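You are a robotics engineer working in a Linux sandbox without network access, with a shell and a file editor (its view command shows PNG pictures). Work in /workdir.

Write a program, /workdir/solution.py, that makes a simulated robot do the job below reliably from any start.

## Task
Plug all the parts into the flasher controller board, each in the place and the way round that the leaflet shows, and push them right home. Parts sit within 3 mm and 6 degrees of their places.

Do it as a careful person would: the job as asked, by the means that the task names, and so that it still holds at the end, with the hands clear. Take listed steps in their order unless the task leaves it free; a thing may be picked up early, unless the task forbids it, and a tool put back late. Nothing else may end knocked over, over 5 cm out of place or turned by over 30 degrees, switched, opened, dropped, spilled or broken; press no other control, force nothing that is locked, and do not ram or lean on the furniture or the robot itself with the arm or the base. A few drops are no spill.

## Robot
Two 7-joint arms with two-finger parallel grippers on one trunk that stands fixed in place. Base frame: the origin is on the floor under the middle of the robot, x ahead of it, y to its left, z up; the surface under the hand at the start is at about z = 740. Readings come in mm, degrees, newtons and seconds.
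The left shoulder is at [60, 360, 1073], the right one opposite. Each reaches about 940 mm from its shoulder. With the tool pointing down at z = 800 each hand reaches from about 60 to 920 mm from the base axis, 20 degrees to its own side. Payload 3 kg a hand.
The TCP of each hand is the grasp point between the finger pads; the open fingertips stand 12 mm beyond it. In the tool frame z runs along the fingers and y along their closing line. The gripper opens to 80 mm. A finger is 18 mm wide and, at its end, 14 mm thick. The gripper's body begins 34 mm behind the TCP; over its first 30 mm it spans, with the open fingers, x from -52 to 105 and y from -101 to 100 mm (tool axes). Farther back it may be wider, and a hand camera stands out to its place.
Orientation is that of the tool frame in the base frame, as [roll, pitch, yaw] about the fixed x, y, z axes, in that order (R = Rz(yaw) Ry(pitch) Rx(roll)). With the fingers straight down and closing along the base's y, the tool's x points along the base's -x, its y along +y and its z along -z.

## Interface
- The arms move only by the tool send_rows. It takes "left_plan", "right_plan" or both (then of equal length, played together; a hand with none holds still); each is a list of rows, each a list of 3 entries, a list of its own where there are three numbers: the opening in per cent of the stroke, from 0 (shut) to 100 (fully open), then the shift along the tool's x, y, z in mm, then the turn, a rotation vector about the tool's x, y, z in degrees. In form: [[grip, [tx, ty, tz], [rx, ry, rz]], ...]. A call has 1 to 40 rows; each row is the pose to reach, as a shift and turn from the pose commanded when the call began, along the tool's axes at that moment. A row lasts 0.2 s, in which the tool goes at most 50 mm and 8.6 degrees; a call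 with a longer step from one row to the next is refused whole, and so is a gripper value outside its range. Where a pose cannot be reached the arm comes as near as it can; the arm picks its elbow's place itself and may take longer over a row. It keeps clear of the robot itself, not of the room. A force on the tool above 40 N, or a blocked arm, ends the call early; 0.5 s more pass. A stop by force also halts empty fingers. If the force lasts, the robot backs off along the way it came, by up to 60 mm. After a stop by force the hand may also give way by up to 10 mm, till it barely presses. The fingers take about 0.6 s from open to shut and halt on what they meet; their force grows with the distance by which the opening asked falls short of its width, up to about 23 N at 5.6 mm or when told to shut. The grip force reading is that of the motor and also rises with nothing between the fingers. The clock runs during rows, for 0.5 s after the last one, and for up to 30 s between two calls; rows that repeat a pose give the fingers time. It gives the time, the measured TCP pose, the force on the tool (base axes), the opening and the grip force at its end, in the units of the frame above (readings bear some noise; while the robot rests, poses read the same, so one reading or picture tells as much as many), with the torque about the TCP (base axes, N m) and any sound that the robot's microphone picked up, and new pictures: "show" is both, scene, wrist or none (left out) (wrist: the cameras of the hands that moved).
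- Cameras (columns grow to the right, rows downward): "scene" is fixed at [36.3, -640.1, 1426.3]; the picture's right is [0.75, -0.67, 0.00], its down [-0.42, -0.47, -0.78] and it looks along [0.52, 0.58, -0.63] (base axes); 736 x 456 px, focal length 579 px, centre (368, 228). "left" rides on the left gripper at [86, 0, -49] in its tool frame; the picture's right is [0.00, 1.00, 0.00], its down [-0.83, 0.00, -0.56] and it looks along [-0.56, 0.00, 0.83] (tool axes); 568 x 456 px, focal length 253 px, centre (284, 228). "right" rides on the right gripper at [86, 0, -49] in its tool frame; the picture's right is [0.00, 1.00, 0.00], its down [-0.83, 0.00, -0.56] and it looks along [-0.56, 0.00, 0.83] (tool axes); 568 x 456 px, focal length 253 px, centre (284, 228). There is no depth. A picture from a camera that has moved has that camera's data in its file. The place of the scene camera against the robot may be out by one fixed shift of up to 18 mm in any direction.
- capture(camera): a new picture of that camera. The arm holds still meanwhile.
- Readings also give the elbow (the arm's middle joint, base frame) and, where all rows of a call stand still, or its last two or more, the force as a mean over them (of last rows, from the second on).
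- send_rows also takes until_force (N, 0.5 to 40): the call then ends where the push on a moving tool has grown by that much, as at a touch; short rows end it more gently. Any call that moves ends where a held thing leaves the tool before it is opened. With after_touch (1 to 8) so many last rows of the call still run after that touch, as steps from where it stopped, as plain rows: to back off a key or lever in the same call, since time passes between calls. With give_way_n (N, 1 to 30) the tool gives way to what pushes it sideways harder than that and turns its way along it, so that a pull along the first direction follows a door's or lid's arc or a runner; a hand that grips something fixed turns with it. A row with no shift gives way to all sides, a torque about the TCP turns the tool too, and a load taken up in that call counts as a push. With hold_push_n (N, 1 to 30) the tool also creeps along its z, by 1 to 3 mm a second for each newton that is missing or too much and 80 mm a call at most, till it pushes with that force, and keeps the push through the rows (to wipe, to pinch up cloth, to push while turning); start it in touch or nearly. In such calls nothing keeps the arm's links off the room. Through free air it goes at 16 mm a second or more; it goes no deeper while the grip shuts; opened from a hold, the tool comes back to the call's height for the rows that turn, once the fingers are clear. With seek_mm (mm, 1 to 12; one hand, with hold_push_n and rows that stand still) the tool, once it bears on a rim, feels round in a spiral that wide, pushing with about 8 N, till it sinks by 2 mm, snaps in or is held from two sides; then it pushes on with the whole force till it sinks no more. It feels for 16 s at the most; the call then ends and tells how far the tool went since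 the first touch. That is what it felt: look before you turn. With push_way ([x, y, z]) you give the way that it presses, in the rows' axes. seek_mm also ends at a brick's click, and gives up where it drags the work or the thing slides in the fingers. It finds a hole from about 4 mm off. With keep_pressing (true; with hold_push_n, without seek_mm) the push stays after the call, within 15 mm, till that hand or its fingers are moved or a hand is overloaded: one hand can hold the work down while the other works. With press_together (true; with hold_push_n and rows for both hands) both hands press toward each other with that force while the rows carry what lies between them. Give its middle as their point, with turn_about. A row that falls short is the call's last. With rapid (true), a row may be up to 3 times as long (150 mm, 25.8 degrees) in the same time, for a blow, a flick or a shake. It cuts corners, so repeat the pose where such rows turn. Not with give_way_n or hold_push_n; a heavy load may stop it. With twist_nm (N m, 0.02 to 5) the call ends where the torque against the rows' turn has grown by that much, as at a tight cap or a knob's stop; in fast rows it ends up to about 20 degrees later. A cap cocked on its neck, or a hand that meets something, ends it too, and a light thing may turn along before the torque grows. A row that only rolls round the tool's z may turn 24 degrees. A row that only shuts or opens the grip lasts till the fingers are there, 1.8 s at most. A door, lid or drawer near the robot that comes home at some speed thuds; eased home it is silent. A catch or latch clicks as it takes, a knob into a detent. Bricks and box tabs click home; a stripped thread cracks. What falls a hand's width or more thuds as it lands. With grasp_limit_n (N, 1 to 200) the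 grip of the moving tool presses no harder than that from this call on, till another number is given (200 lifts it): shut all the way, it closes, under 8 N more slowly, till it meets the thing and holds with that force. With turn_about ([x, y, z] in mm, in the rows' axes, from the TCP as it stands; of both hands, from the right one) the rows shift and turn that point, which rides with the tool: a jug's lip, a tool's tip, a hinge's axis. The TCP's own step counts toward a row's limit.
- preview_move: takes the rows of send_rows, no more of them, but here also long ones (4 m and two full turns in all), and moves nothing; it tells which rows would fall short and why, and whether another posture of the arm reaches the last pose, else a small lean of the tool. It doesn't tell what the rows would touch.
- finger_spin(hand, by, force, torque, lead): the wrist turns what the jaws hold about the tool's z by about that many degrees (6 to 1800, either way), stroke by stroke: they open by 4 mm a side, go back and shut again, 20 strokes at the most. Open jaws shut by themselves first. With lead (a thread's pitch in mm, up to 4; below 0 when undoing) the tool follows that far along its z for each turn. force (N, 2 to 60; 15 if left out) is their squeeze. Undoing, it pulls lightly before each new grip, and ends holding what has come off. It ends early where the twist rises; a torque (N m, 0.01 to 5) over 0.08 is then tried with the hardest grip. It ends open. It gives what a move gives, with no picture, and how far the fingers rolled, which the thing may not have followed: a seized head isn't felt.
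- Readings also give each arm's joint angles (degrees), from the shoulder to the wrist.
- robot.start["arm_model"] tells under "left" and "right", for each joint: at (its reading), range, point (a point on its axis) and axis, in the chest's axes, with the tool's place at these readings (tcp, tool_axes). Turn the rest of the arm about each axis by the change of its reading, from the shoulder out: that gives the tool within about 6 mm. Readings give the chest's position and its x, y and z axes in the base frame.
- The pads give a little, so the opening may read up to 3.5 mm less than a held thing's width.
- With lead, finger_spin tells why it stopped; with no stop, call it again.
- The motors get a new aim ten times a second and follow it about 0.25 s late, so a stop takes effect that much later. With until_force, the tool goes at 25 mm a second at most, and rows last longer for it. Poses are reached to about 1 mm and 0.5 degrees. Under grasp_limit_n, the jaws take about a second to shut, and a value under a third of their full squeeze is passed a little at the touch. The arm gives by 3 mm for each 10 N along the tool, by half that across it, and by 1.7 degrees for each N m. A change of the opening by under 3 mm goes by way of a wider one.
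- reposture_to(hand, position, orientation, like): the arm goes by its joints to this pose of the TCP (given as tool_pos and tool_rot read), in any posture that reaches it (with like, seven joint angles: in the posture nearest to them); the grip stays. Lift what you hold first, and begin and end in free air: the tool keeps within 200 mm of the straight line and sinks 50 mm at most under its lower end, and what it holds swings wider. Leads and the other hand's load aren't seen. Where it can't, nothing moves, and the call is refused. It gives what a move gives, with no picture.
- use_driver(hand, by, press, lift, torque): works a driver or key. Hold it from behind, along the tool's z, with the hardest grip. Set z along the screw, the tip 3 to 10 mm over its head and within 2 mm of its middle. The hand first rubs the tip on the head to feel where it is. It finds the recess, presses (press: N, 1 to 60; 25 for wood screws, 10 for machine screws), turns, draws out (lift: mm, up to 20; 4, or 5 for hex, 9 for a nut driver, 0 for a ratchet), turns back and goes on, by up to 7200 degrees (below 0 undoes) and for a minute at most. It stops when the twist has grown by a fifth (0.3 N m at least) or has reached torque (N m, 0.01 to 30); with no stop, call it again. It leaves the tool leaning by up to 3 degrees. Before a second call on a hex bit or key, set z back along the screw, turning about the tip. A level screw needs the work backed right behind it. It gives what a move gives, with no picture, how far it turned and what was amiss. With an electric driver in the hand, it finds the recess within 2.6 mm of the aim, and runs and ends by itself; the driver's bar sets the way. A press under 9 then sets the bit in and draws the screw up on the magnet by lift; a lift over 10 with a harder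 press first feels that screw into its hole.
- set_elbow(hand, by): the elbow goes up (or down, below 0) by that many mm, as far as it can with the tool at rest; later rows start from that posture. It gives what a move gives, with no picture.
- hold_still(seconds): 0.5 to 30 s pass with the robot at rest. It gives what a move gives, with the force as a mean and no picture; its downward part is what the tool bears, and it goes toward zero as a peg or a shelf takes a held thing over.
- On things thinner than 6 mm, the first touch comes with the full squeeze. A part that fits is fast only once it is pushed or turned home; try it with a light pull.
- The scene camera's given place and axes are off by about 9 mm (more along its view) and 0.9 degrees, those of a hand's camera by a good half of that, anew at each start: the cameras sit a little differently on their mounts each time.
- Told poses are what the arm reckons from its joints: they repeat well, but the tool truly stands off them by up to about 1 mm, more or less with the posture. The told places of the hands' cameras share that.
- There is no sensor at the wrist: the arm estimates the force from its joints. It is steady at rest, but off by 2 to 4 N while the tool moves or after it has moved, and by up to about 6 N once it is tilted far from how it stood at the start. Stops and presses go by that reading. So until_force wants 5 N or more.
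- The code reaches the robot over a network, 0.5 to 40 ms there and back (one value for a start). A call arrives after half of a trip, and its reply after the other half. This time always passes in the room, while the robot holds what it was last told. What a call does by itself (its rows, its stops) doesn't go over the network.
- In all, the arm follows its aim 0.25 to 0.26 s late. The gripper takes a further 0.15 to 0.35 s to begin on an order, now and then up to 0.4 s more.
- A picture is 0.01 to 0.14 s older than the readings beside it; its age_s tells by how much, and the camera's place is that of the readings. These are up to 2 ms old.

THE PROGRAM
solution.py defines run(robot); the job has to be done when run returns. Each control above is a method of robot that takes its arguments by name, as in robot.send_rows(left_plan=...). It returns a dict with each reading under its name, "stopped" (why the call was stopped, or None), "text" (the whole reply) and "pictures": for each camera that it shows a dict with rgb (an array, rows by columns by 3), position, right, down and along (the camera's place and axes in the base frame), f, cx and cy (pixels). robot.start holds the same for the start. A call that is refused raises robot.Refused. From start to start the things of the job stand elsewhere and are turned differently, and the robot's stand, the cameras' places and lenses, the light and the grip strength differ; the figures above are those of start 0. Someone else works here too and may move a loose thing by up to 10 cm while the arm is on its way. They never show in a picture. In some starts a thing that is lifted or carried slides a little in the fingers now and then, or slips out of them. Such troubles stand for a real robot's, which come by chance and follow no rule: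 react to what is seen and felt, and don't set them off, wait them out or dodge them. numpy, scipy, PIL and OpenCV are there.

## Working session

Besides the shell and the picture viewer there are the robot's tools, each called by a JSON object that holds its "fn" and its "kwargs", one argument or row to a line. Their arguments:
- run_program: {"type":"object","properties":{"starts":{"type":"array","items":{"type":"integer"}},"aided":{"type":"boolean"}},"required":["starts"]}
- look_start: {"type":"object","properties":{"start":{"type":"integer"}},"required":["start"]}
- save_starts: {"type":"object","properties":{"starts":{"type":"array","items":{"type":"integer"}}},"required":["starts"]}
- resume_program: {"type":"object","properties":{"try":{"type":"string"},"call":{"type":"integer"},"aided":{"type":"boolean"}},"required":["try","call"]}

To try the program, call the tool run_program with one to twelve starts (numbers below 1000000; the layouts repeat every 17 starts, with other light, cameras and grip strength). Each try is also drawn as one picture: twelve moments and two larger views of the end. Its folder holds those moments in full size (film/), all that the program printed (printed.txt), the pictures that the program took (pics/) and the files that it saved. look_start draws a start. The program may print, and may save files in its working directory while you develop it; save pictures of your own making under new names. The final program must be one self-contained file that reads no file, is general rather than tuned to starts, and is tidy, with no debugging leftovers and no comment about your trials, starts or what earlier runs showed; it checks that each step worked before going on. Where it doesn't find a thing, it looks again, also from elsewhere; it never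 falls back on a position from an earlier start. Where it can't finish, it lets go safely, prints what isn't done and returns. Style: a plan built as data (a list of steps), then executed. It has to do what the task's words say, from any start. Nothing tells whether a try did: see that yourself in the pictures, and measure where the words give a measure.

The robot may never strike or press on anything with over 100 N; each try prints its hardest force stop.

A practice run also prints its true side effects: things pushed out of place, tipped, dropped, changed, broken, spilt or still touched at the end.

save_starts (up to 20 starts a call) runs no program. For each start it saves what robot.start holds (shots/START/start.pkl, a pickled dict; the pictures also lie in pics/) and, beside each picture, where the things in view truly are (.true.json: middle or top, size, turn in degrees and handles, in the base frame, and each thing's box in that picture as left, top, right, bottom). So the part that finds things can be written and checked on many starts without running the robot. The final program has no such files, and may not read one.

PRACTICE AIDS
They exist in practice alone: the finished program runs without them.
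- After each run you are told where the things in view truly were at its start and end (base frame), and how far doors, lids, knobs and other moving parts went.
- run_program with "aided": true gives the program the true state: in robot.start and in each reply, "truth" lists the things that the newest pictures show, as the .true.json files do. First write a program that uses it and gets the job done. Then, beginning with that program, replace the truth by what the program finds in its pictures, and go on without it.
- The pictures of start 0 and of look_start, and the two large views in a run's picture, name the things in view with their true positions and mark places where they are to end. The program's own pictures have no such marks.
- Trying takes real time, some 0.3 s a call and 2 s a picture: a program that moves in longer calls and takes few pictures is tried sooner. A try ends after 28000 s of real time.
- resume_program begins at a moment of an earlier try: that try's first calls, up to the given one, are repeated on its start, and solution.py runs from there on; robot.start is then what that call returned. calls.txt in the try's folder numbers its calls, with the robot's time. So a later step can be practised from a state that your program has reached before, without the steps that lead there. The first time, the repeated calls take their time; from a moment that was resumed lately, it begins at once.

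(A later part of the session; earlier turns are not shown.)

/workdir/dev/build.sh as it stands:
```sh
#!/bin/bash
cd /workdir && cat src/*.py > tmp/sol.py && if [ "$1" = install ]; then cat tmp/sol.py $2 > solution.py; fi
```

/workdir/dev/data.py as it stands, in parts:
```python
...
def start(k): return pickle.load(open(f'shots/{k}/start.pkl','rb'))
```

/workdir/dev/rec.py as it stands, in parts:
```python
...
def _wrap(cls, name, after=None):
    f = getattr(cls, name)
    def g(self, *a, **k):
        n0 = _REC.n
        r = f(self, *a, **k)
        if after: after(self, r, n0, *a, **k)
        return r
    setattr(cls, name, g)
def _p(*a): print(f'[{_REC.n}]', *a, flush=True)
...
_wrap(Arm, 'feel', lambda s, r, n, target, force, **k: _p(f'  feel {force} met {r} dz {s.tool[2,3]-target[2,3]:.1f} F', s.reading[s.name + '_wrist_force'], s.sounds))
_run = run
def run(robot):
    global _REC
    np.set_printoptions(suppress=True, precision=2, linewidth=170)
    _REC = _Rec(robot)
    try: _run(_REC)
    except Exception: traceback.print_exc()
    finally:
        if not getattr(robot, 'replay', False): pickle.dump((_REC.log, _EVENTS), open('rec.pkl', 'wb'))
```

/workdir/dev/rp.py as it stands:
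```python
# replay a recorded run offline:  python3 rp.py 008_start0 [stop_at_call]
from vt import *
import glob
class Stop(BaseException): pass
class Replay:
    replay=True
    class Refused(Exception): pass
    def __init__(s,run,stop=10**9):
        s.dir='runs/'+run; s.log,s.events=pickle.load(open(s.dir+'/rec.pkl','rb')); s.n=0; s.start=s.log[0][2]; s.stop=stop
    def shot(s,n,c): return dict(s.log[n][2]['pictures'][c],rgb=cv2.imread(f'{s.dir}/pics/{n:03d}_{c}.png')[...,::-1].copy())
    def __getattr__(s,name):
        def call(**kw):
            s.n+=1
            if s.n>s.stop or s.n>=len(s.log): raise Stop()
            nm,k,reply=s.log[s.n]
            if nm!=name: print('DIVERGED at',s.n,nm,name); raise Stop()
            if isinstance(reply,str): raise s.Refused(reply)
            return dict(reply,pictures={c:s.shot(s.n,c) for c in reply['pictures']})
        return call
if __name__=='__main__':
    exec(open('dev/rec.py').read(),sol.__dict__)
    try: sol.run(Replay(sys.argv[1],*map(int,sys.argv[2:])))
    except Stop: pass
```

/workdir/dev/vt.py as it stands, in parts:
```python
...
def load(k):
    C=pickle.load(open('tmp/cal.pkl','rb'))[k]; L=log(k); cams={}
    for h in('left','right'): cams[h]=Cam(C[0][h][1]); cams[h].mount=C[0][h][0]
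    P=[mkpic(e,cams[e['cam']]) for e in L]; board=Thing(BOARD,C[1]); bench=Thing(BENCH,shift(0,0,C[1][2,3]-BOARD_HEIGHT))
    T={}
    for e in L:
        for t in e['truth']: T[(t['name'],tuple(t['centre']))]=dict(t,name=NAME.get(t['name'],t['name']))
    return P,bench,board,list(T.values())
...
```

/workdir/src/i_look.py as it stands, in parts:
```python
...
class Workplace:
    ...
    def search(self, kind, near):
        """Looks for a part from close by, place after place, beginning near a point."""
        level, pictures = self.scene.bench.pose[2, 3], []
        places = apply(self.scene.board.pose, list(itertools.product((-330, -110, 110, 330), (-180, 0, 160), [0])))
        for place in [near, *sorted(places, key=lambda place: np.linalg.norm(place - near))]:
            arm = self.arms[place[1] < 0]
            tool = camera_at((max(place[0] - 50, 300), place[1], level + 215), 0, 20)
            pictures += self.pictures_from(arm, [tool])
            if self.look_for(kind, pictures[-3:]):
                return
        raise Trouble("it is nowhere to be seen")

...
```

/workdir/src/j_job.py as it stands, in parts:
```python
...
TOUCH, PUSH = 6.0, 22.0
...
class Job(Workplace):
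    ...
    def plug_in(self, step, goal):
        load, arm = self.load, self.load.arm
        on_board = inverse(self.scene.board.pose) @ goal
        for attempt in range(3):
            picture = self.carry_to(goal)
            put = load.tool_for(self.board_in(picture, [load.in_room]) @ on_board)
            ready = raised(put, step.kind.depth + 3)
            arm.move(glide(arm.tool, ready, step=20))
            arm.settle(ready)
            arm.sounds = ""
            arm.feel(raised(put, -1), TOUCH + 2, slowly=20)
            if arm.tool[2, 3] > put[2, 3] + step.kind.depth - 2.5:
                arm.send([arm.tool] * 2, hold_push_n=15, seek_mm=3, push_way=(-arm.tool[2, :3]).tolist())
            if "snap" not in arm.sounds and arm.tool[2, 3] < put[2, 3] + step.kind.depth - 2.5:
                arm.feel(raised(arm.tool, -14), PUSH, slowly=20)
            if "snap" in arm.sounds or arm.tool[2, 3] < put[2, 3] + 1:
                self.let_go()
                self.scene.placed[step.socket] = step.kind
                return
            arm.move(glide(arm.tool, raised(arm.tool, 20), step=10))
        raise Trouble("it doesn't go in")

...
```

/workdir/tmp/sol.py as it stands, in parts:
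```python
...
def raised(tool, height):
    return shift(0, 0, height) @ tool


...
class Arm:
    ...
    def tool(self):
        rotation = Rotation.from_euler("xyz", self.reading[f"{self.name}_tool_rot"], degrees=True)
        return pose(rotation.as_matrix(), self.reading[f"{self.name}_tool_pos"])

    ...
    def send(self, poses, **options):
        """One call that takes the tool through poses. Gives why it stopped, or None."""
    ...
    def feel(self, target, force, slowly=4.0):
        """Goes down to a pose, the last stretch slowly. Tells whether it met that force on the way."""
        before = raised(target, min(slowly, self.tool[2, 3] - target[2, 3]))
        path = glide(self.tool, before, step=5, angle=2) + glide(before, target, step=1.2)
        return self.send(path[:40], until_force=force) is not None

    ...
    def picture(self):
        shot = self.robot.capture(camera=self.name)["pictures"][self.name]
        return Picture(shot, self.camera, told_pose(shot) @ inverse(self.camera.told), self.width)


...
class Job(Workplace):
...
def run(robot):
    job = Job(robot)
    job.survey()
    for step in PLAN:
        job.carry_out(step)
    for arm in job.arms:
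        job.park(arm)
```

```bash
cd /workdir; cat > dev/calls.py <<'E'
import sys,pickle,numpy as np
log,ev=pickle.load(open(f'/workdir/runs/{sys.argv[1]}/rec.pkl','rb'))
a,b=int(sys.argv[2]),int(sys.argv[3]); hand='left'
for n in range(a,min(b+1,len(log))):
    nm,kw,r=log[n]
    if isinstance(r,str): print(n,nm,'REFUSED',r); continue
    if nm=='capture':
        h=kw['camera']; p=log[[k for k in range(n) if log[k][0]!='capture'][-1]][2][h+'_tool_pos']
        print(n,'capture',h,[(t['name'],t['centre'],t['yaw'],t['tilt']) for t in r.get('truth') or [] if np.linalg.norm(np.array(t['centre'])-p)<30]); continue
    h='left' if 'left_plan' in kw or kw.get('hand')=='left' else 'right'
    rows=kw.get(h+'_plan',[[0,[0]*3]])
    extra=[l for l in r['text'].split('\n') if not l.startswith(('left','right','time_s','chest'))]
    print(n,h[0],r['time_s'],len(rows),'g%.0f'%rows[-1][0],np.round(rows[-1][1],1),{k:(np.round(v,1).tolist()) for k,v in kw.items() if 'plan' not in k},r[h+'_tool_pos'],r[h+'_tool_rot'],'F',r[h+'_wrist_force'],'w',r[h+'_width'],[e[:int(sys.argv[4]) if len(sys.argv)>4 else 30] for e in extra])
E
python3 dev/calls.py 008_start0 40 50 300; python3 dev/calls.py 008_start0 118 123 300;  python3 dev/calls.py 008_start0 136 142; head -30 runs/008_start0/printed.txt
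```

```text
[30] stock 13 ['0.89', '0.87', '0.85', '0.85', '0.82', '0.82', '0.81', '0.81', '0.77', '0.74', '0.71', '0.69', '0.66']
[30] 12 V IN [ 418. -383.  752.] r>(-75,-0|-270,0 w14+9)
[32]   again [-0.4  0.  -0.2] merit 0.91 lead 2.7
[37]   feel 6.0 met False dz 0.1 F [-1.7, -0.1, 1.6] 
[46]   feel 8.0 met True dz 6.9 F [-1.0, -0.3, 4.0] 
[49] LAMP 1 [661.  -3. 752.] r>(75,-0|-270,0 w14+9)
[51]   again [-0.3  0.   0. ] merit 0.93 lead 2.8
[54]   feel 6.0 met False dz 0.4 F [-0.7, 1.5, 1.9] snap
[63]   feel 8.0 met True dz 7.7 F [-1.3, -0.4, 2.9] 
[66] LAMP 2 [438.  79. 752.] l>(8,-0|-90,0 w14+9)
[69]   again [ 0.7 -0.6  0. ] merit 0.96 lead 2.8
[74]   feel 6.0 met False dz 0.1 F [0.4, -1.2, 0.0] 
[83]   feel 8.0 met True dz 7.1 F [-1.9, -2.9, 0.9] 
[86] LAMP 3 [ 637. -298.  752.] r>(-18,-0|-270,0 w14+9)
[89]   again [ 0.3 -0.1 -0.1] merit 0.92 lead 2.8
[94]   feel 6.0 met False dz -0.0 F [0.1, -0.6, 1.7] snap
[103]   feel 8.0 met True dz 7.3 F [-0.9, -1.1, 2.1] 
[106] TIMER [ 574. -306.  769.] r>(-267,-0|-270,1 w5+9)
[108]   again [-0.5  1.   0.1] merit 0.56 lead 1.1
[113]   feel 6.0 met False dz -0.1 F [-1.6, -0.3, 1.4] snap
[121]   feel 8.0 met True dz 7.4 F [-0.3, -0.9, 1.6] 
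[124] RELAY 1 [656.  33. 759.] l>(-9,-0|-90,-0 w16+9)
[127]   again [ 0.2 -0.3 -0.4] merit 1.01 lead 3.1
[132]   feel 6.0 met False dz -0.1 F [0.3, -1.5, 0.4] snap
[140]   feel 8.0 met True dz 6.1 F [0.7, -2.1, 0.4] 
[141]   feel 22.0 met False dz 8.6 F [-6.0, 2.8, 19.3] snap
relay for RELAY 1: the left arm was held up: out of reach
[143] RELAY 1 [650. 121. 759.] l>(-25,-0|-90,-0 w16+9)
[145]   again [ 0.6 -0.6 -0.3] merit 1.01 lead 3.0
[150]   feel 6.0 met False dz 0.6 F [-0.3, -0.9, -0.7] snapTraceback (most recent call last):
  File "/workdir/dev/calls.py", line 2, in <module>
    log,ev=pickle.load(open(f'/workdir/runs/{sys.argv[1]}/rec.pkl','rb'))
                       ~~~~^^^^^^^^^^^^^^^^^^^^^^^^^^^^^^^^^^^^^^^^^^^^^
FileNotFoundError: [Errno 2] No such file or directory: '/workdir/runs/008_start0/rec.pkl'
Traceback (most recent call last):
  File "/workdir/dev/calls.py", line 2, in <module>
    log,ev=pickle.load(open(f'/workdir/runs/{sys.argv[1]}/rec.pkl','rb'))
                       ~~~~^^^^^^^^^^^^^^^^^^^^^^^^^^^^^^^^^^^^^^^^^^^^^
FileNotFoundError: [Errno 2] No such file or directory: '/workdir/runs/008_start0/rec.pkl'
Traceback (most recent call last):
  File "/workdir/dev/calls.py", line 2, in <module>
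    log,ev=pickle.load(open(f'/workdir/runs/{sys.argv[1]}/rec.pkl','rb'))
                       ~~~~^^^^^^^^^^^^^^^^^^^^^^^^^^^^^^^^^^^^^^^^^^^^^
FileNotFoundError: [Errno 2] No such file or directory: '/workdir/runs/008_start0/rec.pkl'
```

```bash
cd /workdir; python3 - <<'E'
p='/workdir/dev/rec.py'; s=open(p).read()
s=s.replace("if not getattr(robot, 'replay', False):","if 'replay' not in type(robot).__dict__:")
s=s.replace("""_run = run
""","""def _sent(s, r, n, poses, **k):
    if 'seek_mm' in k: _p('  seek', (s.tool[:3, 3] - poses[0][:3, 3]).round(1), s.sounds, [l[:200] for l in s.reading['text'].split('\\n') if not l.startswith(('left', 'right', 'time_s', 'chest', 'heard'))])
_wrap(Arm, 'send', _sent)
_run = run
""")
open(p,'w').write(s)
p='/workdir/src/i_look.py'; s=open(p).read()
s=s.replace("self.arms[place[1] < 0]","self.arms[int(place[1] < 0)]")
open(p,'w').write(s)
p='/workdir/src/j_job.py'; s=open(p).read()
s=s.replace('''            if arm.tool[2, 3] > put[2, 3] + step.kind.depth - 2.5:
                arm.send([arm.tool] * 2, hold_push_n=15, seek_mm=3, push_way=(-arm.tool[2, :3]).tolist())
            if "snap" not in arm.sounds and arm.tool[2, 3] < put[2, 3] + step.kind.depth - 2.5:
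                arm.feel(raised(arm.tool, -14), PUSH, slowly=20)
''','''            if "snap" not in arm.sounds:
                arm.send([arm.tool] * 2, hold_push_n=PUSH, seek_mm=3, push_way=(-arm.tool[2, :3]).tolist())
''')
s=s.replace('''                self.scene.placed[step.socket] = step.kind
                return
''','''                self.scene.placed[step.socket] = step.kind
                arm.picture()
                return
''')
open(p,'w').write(s)
E
dev/build.sh install dev/rec.py
```

```text
(no output)
```

{"fn": "run_program", "kwargs": {
  "starts": [0,1,2],
  "aided": true
}}

```text
start 0: the program ran to its end; ended at 743 s after 418 calls; force stops 0; side effects: none; picture: runs/009_start0/film.png
truly, at the start (base frame, mm): relay middle [655.0, 32.0, 758.0], turned -9.0 degrees; red fuse middle [629.0, 158.0, 742.0], turned -106.0 degrees; green terminal plug middle [438.0, 79.0, 751.0], turned 8.0 degrees; relay middle [650.0, 120.0, 758.0], turned -25.0 degrees; yellow fuse middle [409.0, -195.0, 742.0], turned 132.0 degrees; green terminal plug middle [660.0, -4.0, 751.0], turned -106.0 degrees; relay middle [341.0, -45.0, 758.0], turned 172.0 degrees; blue fuse middle [410.0, -74.0, 742.0], turned -133.0 degrees; green terminal plug middle [637.0, -299.0, 751.0], turned 164.0 degrees; orange terminal plug middle [417.0, -383.0, 751.0], turned 106.0 degrees; timer card middle [573.0, -306.0, 769.0], turned -87.0 degrees; buzzer middle [415.0, -147.0, 752.0], turned -47.0 degrees; black knob middle [410.0, 41.0, 749.0], turned -94.0 degrees; parts holder middle [533.0, 132.0, 748.0], turned -90.0 degrees; parts holder middle [531.0, -285.0, 748.0], turned -87.0 degrees; leaflet middle [829.0, -45.0, 873.0], turned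 -91.0 degrees
truly, at the end (base frame, mm): relay middle [535.0, 10.0, 786.0], turned -90.0 degrees; red fuse middle [493.0, 10.0, 779.0], turned 90.0 degrees; green terminal plug middle [577.0, -32.0, 780.0], turned -90.0 degrees; relay middle [535.0, -32.0, 786.0], turned -89.0 degrees; yellow fuse middle [493.0, -32.0, 779.0], turned 90.0 degrees; green terminal plug middle [577.0, 10.0, 779.0], turned -90.0 degrees; relay middle [535.0, -73.0, 786.0], turned -90.0 degrees; blue fuse middle [493.0, -74.0, 779.0], turned 90.0 degrees; green terminal plug middle [577.0, -74.0, 780.0], turned -89.0 degrees; orange terminal plug middle [577.0, -168.0, 779.0], turned -90.0 degrees; timer card middle [535.0, -142.0, 789.0], turned -90.0 degrees; buzzer middle [492.0, -119.0, 780.0], turned -138.0 degrees; black knob middle [495.0, -172.0, 783.0], turned -90.0 degrees; blue lead middle [373.0, -562.0, 742.0]; yellow lead middle [473.0, -563.0, 742.0]; blue plug middle [395.0, -684.0, 746.0], turned 100.0 degrees
73] FUSE 3 [374. -67. 743.] r~(90,-0|-0,-0 w19+9)
[276]   again [0.1 0.3 0.2] merit 0.78 lead inf
[279]   feel 6.0 met False dz 0.9 F [-0.2, 0.5, 1.8] 
[285]   feel 5 met True dz 2.7 F [-1.0, -0.9, 2.6] 
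[288] FUSE 3 [374. -66. 743.] r~(-0,-0|-270,-0 w19+9)
[290]   again [-0.3  0.2  0.2] merit 0.86 lead inf
[293]   feel 5 met True dz 1.6 F [-1.2, -1.2, 2.2] 
[300]   feel 5 met True dz 3.5 F [0.0, -1.5, 0.7] 
[303] FUSE 3 [375. -66. 743.] r>(-90,-27|-180,61 w19+9)
[306]   again [-0.6  2.2 -0.3] merit 0.79 lead inf
[311]   feel 6.0 met False dz 0.6 F [-0.8, 0.0, 2.6] 
[320]   feel 8.0 met True dz 8.3 F [-1.0, -0.4, -0.2] 
[321]   seek [-0.8 -0.8 -7.4] snap ['the right tool went since the first touch: [-0.7, -1.0, -7.1]', 'stopped in row 2 (right hand): it sank and bears again, or is held from two sides; the commanded pose is now the measured one']
[324] FUSE 2 [ 409. -195.  743.] r~(43,-0|-90,-1 w19+9)
[326]   again [-0.   0.6  0.5] merit 0.85 lead inf
[331]   feel 5 met True dz 1.8 F [-1.2, -0.2, 1.2] snap
[339]   feel 5 met True dz 2.9 F [-0.1, -1.2, 2.2] snap
[342] FUSE 2 [ 391. -243.  743.] r>(-270,-27|-180,61 w19+9)
[345]   again [0.1 1.8 0.3] merit 0.85 lead inf
[350]   feel 5 met True dz 3.3 F [0.7, 1.6, 1.1] snap
[360]   feel 8.0 met True dz 7.3 F [-0.4, 0.9, 1.1] 
[361]   seek [ 0.5 -2.5 -7.8] snap ['the right tool went since the first touch: [0.1, -2.4, -7.7]', 'stopped in row 2 (right hand): it sank and bears again, or is held from two sides; the commanded pose is now the measured one']
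[364] FUSE 1 [630. 158. 742.] l~(-16,-0|-90,0 w19+9)
[368]   again [0.1 0.  0.2] merit 0.94 lead inf
[373]   feel 5 met True dz 2.1 F [0.0, -0.1, 0.8] snap
[380]   feel 5 met True dz 5.3 F [-0.3, 0.2, 0.0] snap
[383] FUSE 1 [390.  78. 745.] l>(-90,-27|-180,61 w19+9)
[385]   again [-0.  -0.1 -0.7] merit 0.84 lead inf
[390]   feel 6.0 met False dz 0.3 F [0.8, -0.6, 1.0] snap
red fuse for FUSE 1: the fingers shut to 0.0 mm
[393] FUSE 1 [390.  78. 745.] l>(-90,-27|-180,60 w19+9)
[395]   again None
red fuse for FUSE 1: it had been moved
[395] FUSE 1 [398.  71. 742.] l>(-99,-27|-180,61 w19+9)
[397]   again [-0.3  0.3  0.2] merit 0.89 lead inf
[402]   feel 5 met True dz 3.6 F [0.8, -0.5, 0.8] snap
[412]   feel 8.0 met True dz 5.8 F [1.4, 1.4, -1.3] 
[413]   seek [ 0.5  0.3 -5.8] snap ['the left tool went since the first touch: [0.4, 0.2, -5.5]', 'stopped in row 2 (left hand): it sank and bears again, or is held from two sides; the commanded pose is now the measured one']

start 1: the program ran to its end; ended at 621 s after 376 calls; force stops 0; side effects: none; picture: runs/009_start1/film.png
truly, at the start (base frame, mm): relay middle [536.0, 144.0, 758.0], turned 13.0 degrees; red fuse middle [815.0, 203.0, 742.0], turned -3.0 degrees; green terminal plug middle [518.0, 274.0, 751.0], turned -13.0 degrees; relay middle [782.0, -22.0, 758.0], turned -133.0 degrees; yellow fuse middle [686.0, -141.0, 742.0], turned -167.0 degrees; green terminal plug middle [769.0, 185.0, 751.0], turned -62.0 degrees; relay middle [564.0, -295.0, 758.0], turned -110.0 degrees; blue fuse middle [838.0, 84.0, 742.0], turned -100.0 degrees; green terminal plug middle [832.0, -60.0, 751.0], turned 100.0 degrees; orange terminal plug middle [667.0, -230.0, 760.0], turned 95.0 degrees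; timer card middle [709.0, -226.0, 769.0], turned -85.0 degrees; buzzer middle [489.0, 8.0, 752.0], turned 72.0 degrees; black knob middle [786.0, -193.0, 749.0], turned -72.0 degrees; parts holder middle [665.0, -207.0, 748.0], turned -85.0 degrees; yellow lead middle [623.0, -463.0, 742.0]; blue lead middle [523.0, -462.0, 742.0]
truly, at the end (base frame, mm): relay middle [685.0, 110.0, 786.0], turned -90.0 degrees; red fuse middle [643.0, 110.0, 779.0], turned 90.0 degrees; green terminal plug middle [727.0, 26.0, 779.0], turned -90.0 degrees; relay middle [685.0, 68.0, 786.0], turned -90.0 degrees; yellow fuse middle [643.0, 68.0, 779.0], turned 90.0 degrees; green terminal plug middle [727.0, 110.0, 779.0], turned -90.0 degrees; relay middle [685.0, 26.0, 786.0], turned -90.0 degrees; blue fuse middle [643.0, 26.0, 779.0], turned 90.0 degrees; green terminal plug middle [727.0, 68.0, 780.0], turned -89.0 degrees; orange terminal plug middle [727.0, -68.0, 779.0], turned -90.0 degrees; timer card middle [685.0, -42.0, 789.0], turned -90.0 degrees; buzzer middle [649.0, -19.0, 780.0], turned 122.0 degrees; black knob middle [645.0, -72.0, 783.0], turned -66.0 degrees; blue plug middle [501.0, -584.0, 746.0], turned 97.0 degrees; blue plug middle [545.0, -584.0, 746.0], turned 100.0 degrees; blue lead middle [523.0, -462.0, 742.0]
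 0.2] 
[247]   seek [ 0.   1.3 -0.2]  ['the right tool went since the first touch: [-0.3, 1.1, -0.2]', 'stopped in row 2 (right hand): it sank and bears again, or is held from two sides; the commanded pose is now the measured one']
[255]   feel 8.0 met True dz 9.5 F [-1.8, 1.5, 1.9] 
[256]   seek [ 3.5 -0.1 -7.8] snap ['the right tool went since the first touch: [3.1, 0.1, -7.7]', 'stopped in row 2 (right hand): it sank and bears again, or is held from two sides; the commanded pose is now the measured one']
[259] FUSE 3 [839.  84. 742.] l~(-190,15|-135,15 w19+9)
[263]   again [-0.9  0.5 -0. ] merit 0.85 lead inf
[268]   feel 5 met True dz 2.8 F [1.1, 0.7, 2.3] snap
[275]   feel 5 met True dz 3.3 F [-1.5, 1.6, 0.0] snap
[278] FUSE 3 [534.  46. 743.] l>(-135,42|0,-46 w19+9)
[280]   again [-0.5 -0.2  0. ] merit 0.93 lead inf
[285]   feel 6.0 met False dz 0.8 F [-0.3, 1.4, 4.2] snap
[294]   feel 8.0 met True dz 6.6 F [-2.6, 2.5, 2.3] 
[295]   seek [-0.4 -0.2 -5.1] snap ['the left tool went since the first touch: [-0.3, -0.3, -4.5]', 'stopped in row 2 (left hand): it sank and bears again, or is held from two sides; the commanded pose is now the measured one']
[298] FUSE 2 [ 687. -142.  742.] r~(-258,-0|-225,-0 w19+9)
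[301]   again [-0.2 -0.4  0.3] merit 0.92 lead inf
[306]   feel 5 met True dz 1.8 F [-2.1, -0.4, 2.7] snap
[313]   feel 5 met True dz 3.2 F [1.0, -0.4, 0.8] snap
[316] FUSE 2 [535.  -2. 743.] r>(-225,42|0,-46 w19+9)
[318]   again [ 0.4 -1.7  0.3] merit 0.95 lead inf
[323]   feel 6.0 met False dz 1.2 F [-2.0, -0.3, 4.4] snap
[332]   feel 8.0 met True dz 5.7 F [-2.0, -0.4, 1.3] 
[333]   seek [-0.5 -0.1 -4.4] snap ['the right tool went since the first touch: [-0.8, 0.0, -4.1]', 'stopped in row 2 (right hand): it sank and bears again, or is held from two sides; the commanded pose is now the measured one']
[336] FUSE 1 [816. 203. 743.] l~(-94,-0|-45,-0 w19+9)
[339]   again [-0.1 -1.2  0.1] merit 0.91 lead inf
[343]   feel 5 met True dz 1.7 F [-1.5, -0.8, 0.6] snap
[350]   feel 5 met True dz 2.5 F [-1.1, 0.0, 1.2] snap
[353] FUSE 1 [534. 158. 742.] r>(-45,42|0,-46 w19+9)
[356]   again [ 1.1  0.6 -0. ] merit 0.94 lead inf
[361]   feel 5 met True dz 3.5 F [-2.5, -1.9, 0.3] snap
[371]   feel 8.0 met True dz 5.1 F [0.4, -2.5, 1.2] 
[372]   seek [-0.8 -0.1 -4. ] snap ['the right tool went since the first touch: [-0.6, -0.1, -3.8]', 'stopped in row 2 (right hand): it sank and bears again, or is held from two sides; the commanded pose is now the measured one']

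start 2: the program ran to its end; ended at 238 s after 133 calls; force stops 0; side effects: none; picture: runs/009_start2/film.png
truly, at the start (base frame, mm): relay middle [673.0, 93.0, 758.0], turned -74.0 degrees; red fuse middle [490.0, 374.0, 742.0], turned 179.0 degrees; green terminal plug middle [425.0, 281.0, 751.0], turned -39.0 degrees; relay middle [422.0, 44.0, 758.0], turned -85.0 degrees; yellow fuse middle [352.0, 8.0, 742.0], turned 38.0 degrees; green terminal plug middle [646.0, 217.0, 751.0], turned -79.0 degrees; relay middle [343.0, 137.0, 758.0], turned -111.0 degrees; blue fuse middle [649.0, 404.0, 742.0], turned 63.0 degrees; green terminal plug middle [568.0, -15.0, 751.0], turned -80.0 degrees; orange terminal plug middle [649.0, -193.0, 751.0], turned 3.0 degrees; timer card middle [575.0, -122.0, 769.0], turned -90.0 degrees; buzzer middle [643.0, 146.0, 752.0], turned -156.0 degrees; black knob middle [647.0, -28.0, 749.0], turned -58.0 degrees; parts holder middle [532.0, 316.0, 748.0], turned -87.0 degrees; parts holder middle [534.0, -99.0, 748.0], turned -90.0 degrees; yellow lead middle [473.0, -363.0, 742.0]
truly, at the end (base frame, mm): relay middle [673.0, 93.0, 758.0], turned -74.0 degrees; red fuse middle [490.0, 374.0, 742.0], turned 179.0 degrees; green terminal plug middle [577.0, 126.0, 779.0], turned -90.0 degrees; relay middle [422.0, 44.0, 758.0], turned -85.0 degrees; yellow fuse middle [352.0, 8.0, 742.0], turned 38.0 degrees; green terminal plug middle [577.0, 210.0, 779.0], turned -90.0 degrees; relay middle [343.0, 137.0, 758.0], turned -111.0 degrees; blue fuse middle [649.0, 404.0, 742.0], turned 63.0 degrees; green terminal plug middle [577.0, 168.0, 780.0], turned -90.0 degrees; orange terminal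 plug middle [577.0, 32.0, 779.0], turned -90.0 degrees; timer card middle [535.0, 58.0, 789.0], turned -89.0 degrees; buzzer middle [643.0, 146.0, 752.0], turned -156.0 degrees; black knob middle [647.0, -28.0, 749.0], turned -58.0 degrees; parts holder middle [534.0, -99.0, 748.0], turned -90.0 degrees; parts holder middle [532.0, 316.0, 748.0], turned -87.0 degrees; leaflet middle [836.0, 83.0, 873.0], turned -78.0 degrees
no way there
[133] BUZZER [643. 145. 752.] l>(-13,-0|-15,0 w23+9)
buzzer for BUZZER: the right arm has no way there
[133] BUZZER [643. 145. 752.] l>(-13,-0|-15,0 w23+9)
buzzer for BUZZER: the right arm has no way there
[133] BUZZER [643. 145. 752.] l>(-13,-0|-15,0 w23+9)
buzzer for BUZZER: the right arm has no way there
[133] BUZZER [643. 145. 752.] l>(-13,-0|-15,0 w23+9)
buzzer for BUZZER: the right arm has no way there
[133] FUSE 3 [649. 404. 742.] l~(-28,-0|-270,0 w19+9)
blue fuse for FUSE 3: the right arm has no way there
[133] FUSE 3 [649. 404. 742.] l~(-28,-0|-270,0 w19+9)
blue fuse for FUSE 3: the right arm has no way there
[133] FUSE 3 [649. 404. 742.] l~(-28,-0|-270,0 w19+9)
blue fuse for FUSE 3: the right arm has no way there
[133] FUSE 3 [649. 404. 742.] l~(-28,-0|-270,0 w19+9)
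blue fuse for FUSE 3: the right arm has no way there
[133] FUSE 3 [649. 404. 742.] l~(-28,-0|-270,0 w19+9)
blue fuse for FUSE 3: the right arm has no way there
[133] FUSE 2 [351.   8. 742.] l~(-232,-15|-90,-15 w19+9)
yellow fuse for FUSE 2: the right arm has no way there
[133] FUSE 2 [351.   8. 742.] l~(-232,-15|-90,-15 w19+9)
yellow fuse for FUSE 2: the right arm has no way there
[133] FUSE 2 [351.   8. 742.] l~(-232,-15|-90,-15 w19+9)
yellow fuse for FUSE 2: the right arm has no way there
[133] FUSE 2 [351.   8. 742.] l~(-232,-15|-90,-15 w19+9)
yellow fuse for FUSE 2: the right arm has no way there
[133] FUSE 2 [351.   8. 742.] l~(-232,-15|-90,-15 w19+9)
yellow fuse for FUSE 2: the right arm has no way there
[133] FUSE 1 [490. 374. 742.] l>(-92,-27|-180,61 w19+9)
red fuse for FUSE 1: the right arm has no way there
[133] FUSE 1 [490. 374. 742.] l>(-92,-27|-180,61 w19+9)
red fuse for FUSE 1: the right arm has no way there
[133] FUSE 1 [490. 374. 742.] l>(-92,-27|-180,61 w19+9)
red fuse for FUSE 1: the right arm has no way there
[133] FUSE 1 [490. 374. 742.] l>(-92,-27|-180,61 w19+9)
red fuse for FUSE 1: the right arm has no way there
[133] FUSE 1 [490. 374. 742.] l>(-92,-27|-180,61 w19+9)
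red fuse for FUSE 1: the right arm has no way there
Traceback (most recent call last):
  File "solution.py", line 1889, in run
    try: _run(_REC)
         ~~~~^^^^^^
  File "solution.py", line 1839, in run
    job.park(arm)
    ~~~~~~~~^^^^^
  File "solution.py", line 1555, in park
    self.go(arm, arm.parking)
    ~~~~~~~^^^^^^^^^^^^^^^^^^
  File "solution.py", line 1562, in go
    raise Trouble(f"the {arm.name} arm has no way there")
<run_path>.Trouble: the right arm has no way there
```

```bash
cd /workdir; grep -v "again\|feel 6" runs/009_start0/printed.txt | cut -c1-130 | sed 's/\[.the.*//' | head -75; python3 dev/calls.py 009_start0 40 49 ; ls runs/009_start0/film
```

```text
[30] stock 13 ['0.92', '0.87', '0.87', '0.87', '0.85', '0.84', '0.81', '0.81', '0.80', '0.79', '0.73', '0.73', '0.67']
[30] 12 V IN [ 418. -383.  752.] r>(-75,-0|-270,0 w14+9)
[46]   feel 8.0 met True dz 9.2 F [-0.8, -0.6, 3.4] 
[50] LAMP 1 [661.  -3. 752.] r>(75,-0|-270,0 w14+9)
[66]   feel 8.0 met True dz 7.5 F [-0.9, -1.9, 2.8] 
[70] LAMP 2 [438.  79. 752.] l>(8,-0|-90,0 w14+9)
[85]   feel 8.0 met True dz 8.8 F [-2.0, -1.3, -0.1] 
[89] LAMP 3 [ 637. -298.  752.] r>(-17,-0|-270,-0 w14+9)
[106]   feel 8.0 met True dz 7.9 F [-1.6, -0.7, 2.2] 
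[110] TIMER [ 575. -306.  769.] r>(-267,-0|-270,0 w5+9)
[126]   feel 8.0 met True dz 9.2 F [-1.2, -2.5, 1.7] 
[130] RELAY 1 [656.  33. 759.] l>(-9,-0|-90,-1 w16+9)
[146]   feel 8.0 met True dz 5.4 F [0.8, -2.1, 0.4] 
[150] RELAY 2 [650. 120. 759.] l>(-26,-0|-90,-0 w16+9)
[165]   feel 8.0 met True dz 5.7 F [0.6, -1.8, -0.5] 
[169] RELAY 3 [341. -45. 759.] l>(-8,-0|-270,0 w16+9)
[184]   feel 8.0 met True dz 11.6 F [0.4, -1.4, 0.7] 
[188] RATE [410.  41. 750.] l~(-17,-0|-15,0 w18+9)
[199]   feel 5 met True dz 3.4 F [0.3, -1.8, -0.6] snap
[202] RATE [390. 158. 750.] l>(-15,-0|-15,-0 w18+9)
[215]   feel 8.0 met False dz 1.6 F [0.1, 2.2, 4.2] snap
[218] BUZZER [ 415. -147.  752.] r>(-238,-0|15,-0 w23+9)
[235]   feel 8.0 met True dz 9.4 F [-2.7, 0.4, 1.1] 
[239] FUSE 3 [411. -74. 743.] r~(-43,-0|-45,-0 w19+9)
[246]   feel 5 met True dz 1.6 F [-0.6, 0.0, 0.3] 
[253]   feel 5 met True dz 3.4 F [-0.8, 1.2, 2.3] 
[256] FUSE 3 [375. -66. 743.] r~(-45,-0|-90,-0 w19+9)
[270]   feel 5 met True dz 3.2 F [-0.8, 0.0, 1.7] 
[273] FUSE 3 [374. -67. 743.] r~(90,-0|-0,-0 w19+9)
[285]   feel 5 met True dz 2.7 F [-1.0, -0.9, 2.6] 
[288] FUSE 3 [374. -66. 743.] r~(-0,-0|-270,-0 w19+9)
[293]   feel 5 met True dz 1.6 F [-1.2, -1.2, 2.2] 
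[300]   feel 5 met True dz 3.5 F [0.0, -1.5, 0.7] 
[303] FUSE 3 [375. -66. 743.] r>(-90,-27|-180,61 w19+9)
[320]   feel 8.0 met True dz 8.3 F [-1.0, -0.4, -0.2] 
[324] FUSE 2 [ 409. -195.  743.] r~(43,-0|-90,-1 w19+9)
[331]   feel 5 met True dz 1.8 F [-1.2, -0.2, 1.2] snap
[339]   feel 5 met True dz 2.9 F [-0.1, -1.2, 2.2] snap
[342] FUSE 2 [ 391. -243.  743.] r>(-270,-27|-180,61 w19+9)
[350]   feel 5 met True dz 3.3 F [0.7, 1.6, 1.1] snap
[360]   feel 8.0 met True dz 7.3 F [-0.4, 0.9, 1.1] 
[364] FUSE 1 [630. 158. 742.] l~(-16,-0|-90,0 w19+9)
[373]   feel 5 met True dz 2.1 F [0.0, -0.1, 0.8] snap
[380]   feel 5 met True dz 5.3 F [-0.3, 0.2, 0.0] snap
[383] FUSE 1 [390.  78. 745.] l>(-90,-27|-180,61 w19+9)
red fuse for FUSE 1: the fingers shut to 0.0 mm
[393] FUSE 1 [390.  78. 745.] l>(-90,-27|-180,60 w19+9)
red fuse for FUSE 1: it had been moved
[395] FUSE 1 [398.  71. 742.] l>(-99,-27|-180,61 w19+9)
[402]   feel 5 met True dz 3.6 F [0.8, -0.5, 0.8] snap
[412]   feel 8.0 met True dz 5.8 F [1.4, 1.4, -1.3] 
40 r 86.2 23 g0 [160.2 215.4 -26.8] {} [578.9, -168.3, 842.3] [-179.9, -0.3, -90.4] F [-1.4, -1.1, 0.5] w 13.3 []
41 capture right [('orange terminal plug', [579.0, -168.0, 830.0], -90.0, 0)]
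42 r 87.6 3 g0 [-1.9  1.7 39.5] {} [576.6, -166.9, 802.5] [179.6, 0.0, -89.9] F [0.1, -0.9, 2.1] w 13.3 []
43 r 88.5 2 g0 [-0.3 -0.7 -0.3] {} [576.9, -166.4, 802.3] [179.6, -0.1, -89.9] F [-1.0, -1.6, 0.8] w 13.3 []
44 r 89.4 2 g0 [ 0.2 -0.4 -0.5] {} [577.8, -166.9, 803.3] [179.9, 0.3, -90.4] F [-1.2, 0.8, -0.1] w 13.3 []
45 r 90.4 2 g0 [-0.3  0.5  0.5] {} [577.5, -166.7, 803.0] [179.9, 0.3, -89.9] F [-1.3, 1.2, 0.5] w 13.3 []
46 r 92.6 14 g0 [ 0.   0.2 12.2] {'until_force': 8.0} [577.9, -166.3, 800.0] [179.5, -0.1, -90.4] F [-0.8, -0.6, 3.4] w 13.3 ['stopped in row 8 (right hand):']
47 r 96.8 2 g0 [0. 0. 0.] {'hold_push_n': 22.0, 'seek_mm': 3, 'push_way': [-0.0, -0.0, 1.0]} [577.2, -168.3, 792.0] [179.6, 0.1, -90.5] F [0.4, 0.0, 0.1] w 13.3 ['the right tool went since the ', 'heard: snap', 'stopped in row 2 (right hand):']
48 r 98.1 2 g24 [0. 0. 0.] {} [577.2, -168.3, 792.0] [179.6, 0.1, -90.5] F [-0.8, -0.8, 0.4] w 19.2 []
49 r 99.7 5 g24 [ -0.1   0.3 -50. ] {} [577.3, -168.3, 841.8] [179.6, 0.1, -90.5] F [0.1, -0.1, -1.1] w 19.2 []
00_0s.png
01_27s.png
02_86s.png
03_111s.png
04_143s.png
05_182s.png
06_230s.png
07_293s.png
08_386s.png
09_483s.png
10_609s.png
11_743s.png
```

View /workdir/runs/009_start1/film.png

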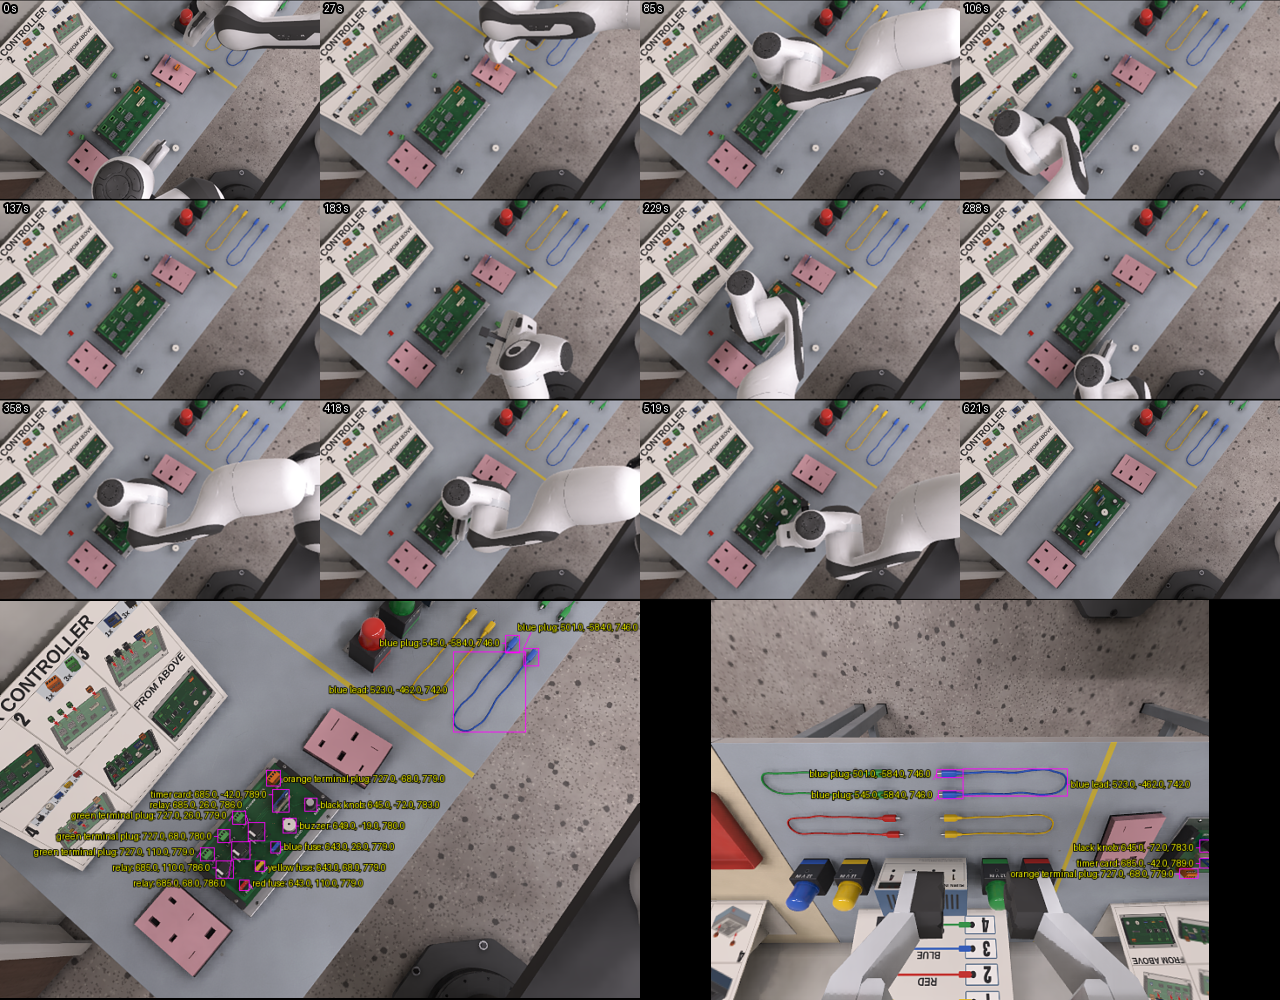

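```bash
cd /workdir; cat > dev/q.py <<'E'
# helper: replay to a call and hand back the job
from rp import *
import io, contextlib
def upto(run,n,quiet=True,rec=True):
    J={}
    init=sol.Job.__init__
    def spy(s,r): init(s,r); J['job']=s
    sol.Job.__init__=spy
    R=Replay(run,n)
    with contextlib.redirect_stdout(io.StringIO() if quiet else sys.stdout):
        try: sol.run(R)
        except Stop: pass
    sol.Job.__init__=init
    return J['job'],R
def joints(run):
    log,_=pickle.load(open(f'runs/{run}/rec.pkl','rb'))
    for n,(nm,kw,r) in enumerate(log):
        if nm=='send_rows':
            h='left' if 'left_plan' in kw else 'right'
            if len(kw[h+'_plan'])>8 and 'until_force' not in kw: print(n,h[0],np.round(r[h+'_tool_pos']),np.round(r[h+'_tool_rot']),np.round(r[h+'_joint angles']))
E
cd dev; python3 -c "
from q import *
joints('009_start2'); print(start(0)['arm_model']['right']['range']); joints('009_start0')"
```

```text
5 r [ 400. -561. 1051.] [-180.    0. -180.] [-12. -27. -18. 148.  -9.  58. -23.]
16 l [520. 165. 879.] [180. -10. 120.] [ 11.  14.  13. 131. -13.  44. -26.]
18 l [ 399.  560. 1050.] [-180.    0.  180.] [-18. -26. -12. 148.  -6.  58. -26.]
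19 r [ 476. -169.  934.] [-180.  -34.  180.] [ 11.  14.  10. 120.   9.  78.  17.]
29 r [519.  76. 879.] [ 180.  -10. -120.] [ 27.  35.  20.  98. -16.  60.  -6.]
31 r [ 649. -193.  814.] [180.  15.  92.] [ 38.  37. -21. 110.  -3.  40. 111.]
40 r [606. -57. 832.] [ 180.   15. -106.] [ -7.  37.  34. 118. -18.  23. -38.]
41 r [577.  32. 843.] [180.  14.  -0.] [  -5.   55.   51.   91.  -35.   66. -125.]
52 r [ 419. -498. 1035.] [ 180.    0. -162.] [-70. -38.  46. 150.  30.  62. -64.]
54 l [647. 216. 813.] [ 180.    0. -169.] [  8.  32.   6. 115.  -6.  33.  28.]
74 l [569. -22. 815.] [-180.  -15.   99.] [ 22.  43.  20.  95. -27.  58. -25.]
83 l [577. 162. 842.] [-180.  -16.   90.] [  7.  26.  17. 120. -31.  46. -43.]
94 l [426. 281. 814.] [180.   0. 142.] [ -4.   7.  14. 160.  -8.  13. -20.]
103 l [577. 125. 843.] [180.  -1.  90.] [ -0.  26.  24. 123. -20.  35. -52.]
113 l [ 400.  560. 1050.] [-180.    0. -180.] [-35. -26.   4. 148.   2.  58. -32.]
114 r [ 574. -121.  832.] [180.   0. -91.] [-105.  -39.  130.  120.   46.   42.  -94.]
[[-164.0, 164.0], [-99.0, 99.0], [-164.0, 164.0], [6.0, 174.0], [-164.0, 164.0], [-33.0, 179.0], [-209.0, 119.0]]
5 r [ 400. -560. 1052.] [-180.   -0. -180.] [-11. -27. -18. 147. -10.  59. -23.]
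16 l [511. -36. 871.] [-180.  -10.  120.] [ 24.  30.  19. 108. -15.  54.  -8.]
18 l [ 398.  560. 1049.] [-180.    0. -180.] [-17. -26. -13. 148.  -7.  58. -25.]
29 r [ 510. -125.  872.] [ 180.  -10. -120.] [ 16.  16.  13. 129. -13.  45. -22.]
31 r [ 418. -383.  814.] [180.  -0. 105.] [  7.   6.  -9. 163.   6.  11.  67.]
40 r [ 579. -168.  842.] [-180.   -0.  -90.] [ -0.  24.  20. 126. -16.  32. -58.]
71 r [ 400. -560. 1051.] [-180.   -0. -180.] [-24. -26.  -6. 148.  -3.  58. -28.]
72 l [438.  79. 814.] [ 180.   -0. -172.] [ 15.  18.  19. 142. -15.  22.  55.]
81 l [578. -32. 843.] [-180.   -0.   90.] [  6.  41.  34. 103. -31.  46. -34.]
90 l [ 399.  559. 1051.] [ 180.    0. -180.] [-43. -26.  12. 148.   6.  58. -35.]
91 r [ 636. -298.  814.] [180.  -0. 163.] [ -4.  29.  10. 120.  -9.  31.  29.]
100 r [577. -73. 844.] [180.  -0. -90.] [ -4.  32.  33. 117. -28.  39. -42.]
131 r [ 400. -560. 1050.] [180.   0. 180.] [-50. -27.  19. 148.  10.  58. -39.]
132 l [655.  32. 823.] [180.   0. 171.] [  4.  46.  29.  95. -29.  47.  37.]
140 l [534.  10. 850.] [180.   1.  91.] [-11.  38.  49. 117. -42.  44. -26.]
151 l [649. 120. 823.] [-180.    0.  154.] [ -8.  41.  32. 106. -31.  42.  16.]
159 l [535. -32. 850.] [180.   0.  90.] [ -4.  41.  46. 111. -40.  46. -25.]
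170 l [342. -46. 824.] [180.   0. 172.] [ 18.  22.  34. 137. -28.  27.  67.]
177 l [462. -64. 841.] [180.   0.  10.] [ -9.  46.  58. 116. -53.  49. -90.]
178 l [535. -74. 851.] [-180.   -0.  -90.] [ -12.   61.   66.  102.  -63.   63. -193.]
189 l [456.  -0. 821.] [180.  -1.  72.] [ -7.  34.  47. 127. -45.  37. -34.]
190 l [411.  42. 805.] [-180.   -0.  163.] [  6.  23.  32. 140. -30.  23.  47.]
209 l [ 494. -172.  841.] [-180.    0.  165.] [ 24.  46.  32.  93. -30.  49.  53.]
219 l [ 402.  561. 1049.] [180.   0. 180.] [-32. -25.   2. 148.   1.  57. -31.]
220 r [ 415. -147.  814.] [-180.   -0.  -58.] [ -5.  14.  31. 152. -24.  18. -73.]
229 r [ 496. -120.  842.] [ 180.    0. -165.] [ 12.  16.  16. 138. -10.  27.  20.]
240 r [408. -72. 803.] [180.   0. 137.] [ 33.  17.   6. 146.  -6.  17.  87.]
266 r [372. -63. 803.] [-180.    0.  -64.] [  5.  19.  32. 148. -33.  18. -48.]
267 r [374. -61. 802.] [-180.   -0.   90.] [ -24.   33.   58.  144.  -61.   32. -184.]
274 r [374. -63. 803.] [-180.    0.  -71.] [  5.  18.  32. 148. -31.  18. -43.]
282 r [378. -66. 803.] [-180.   -0. -180.] [ 28.  15.  13. 149. -11.  17.  50.]
297 r [374. -62. 802.] [180.  -1. -90.] [ 11.  18.  27. 148. -28.  19. -26.]
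304 r [375. -57. 803.] [-180.   24.   71.] [ -13.   41.   59.  129.  -50.   66. -168.]
314 r [482. -74. 841.] [180. -61.   0.] [ -11.   28.   51.  145. -132.   63.  -31.]
325 r [ 411. -192.  803.] [ 180.    0. -137.] [-44.  26.  58. 152. -59.  25.  24.]
335 r [ 396. -230.  802.] [-180.   -1.   23.] [ -67.   39.   71.  155.  -78.   37. -129.]
336 r [ 390. -245.  801.] [180.  -1.  90.] [ -73.   45.   73.  156.  -81.   42. -198.]
343 r [ 391. -252.  804.] [180.  24. -70.] [-74.  36.  66. 160. -37.  20. -83.]
354 r [482. -31. 841.] [180. -62.   0.] [   7.   26.   39.  139. -125.   60.  -29.]
365 r [ 409. -505. 1027.] [ 180.   -6. -162.] [-29. -24.   7. 149.  -1.  60. -40.]
367 l [627. 159. 802.] [180.   0. 164.] [  2.  35.  18. 115. -19.  33.  16.]
377 l [389.  81. 803.] [-180.   -0.   90.] [ -2.  19.  36. 148. -35.  20. -24.]
406 l [481.  10. 840.] [180. -61.   1.] [  14.   27.   35.  136. -122.   60.  -30.]
417 l [ 408.  503. 1028.] [-180.   -7.  161.] [-24. -24.   4. 149.  -3.  60. -38.]
```

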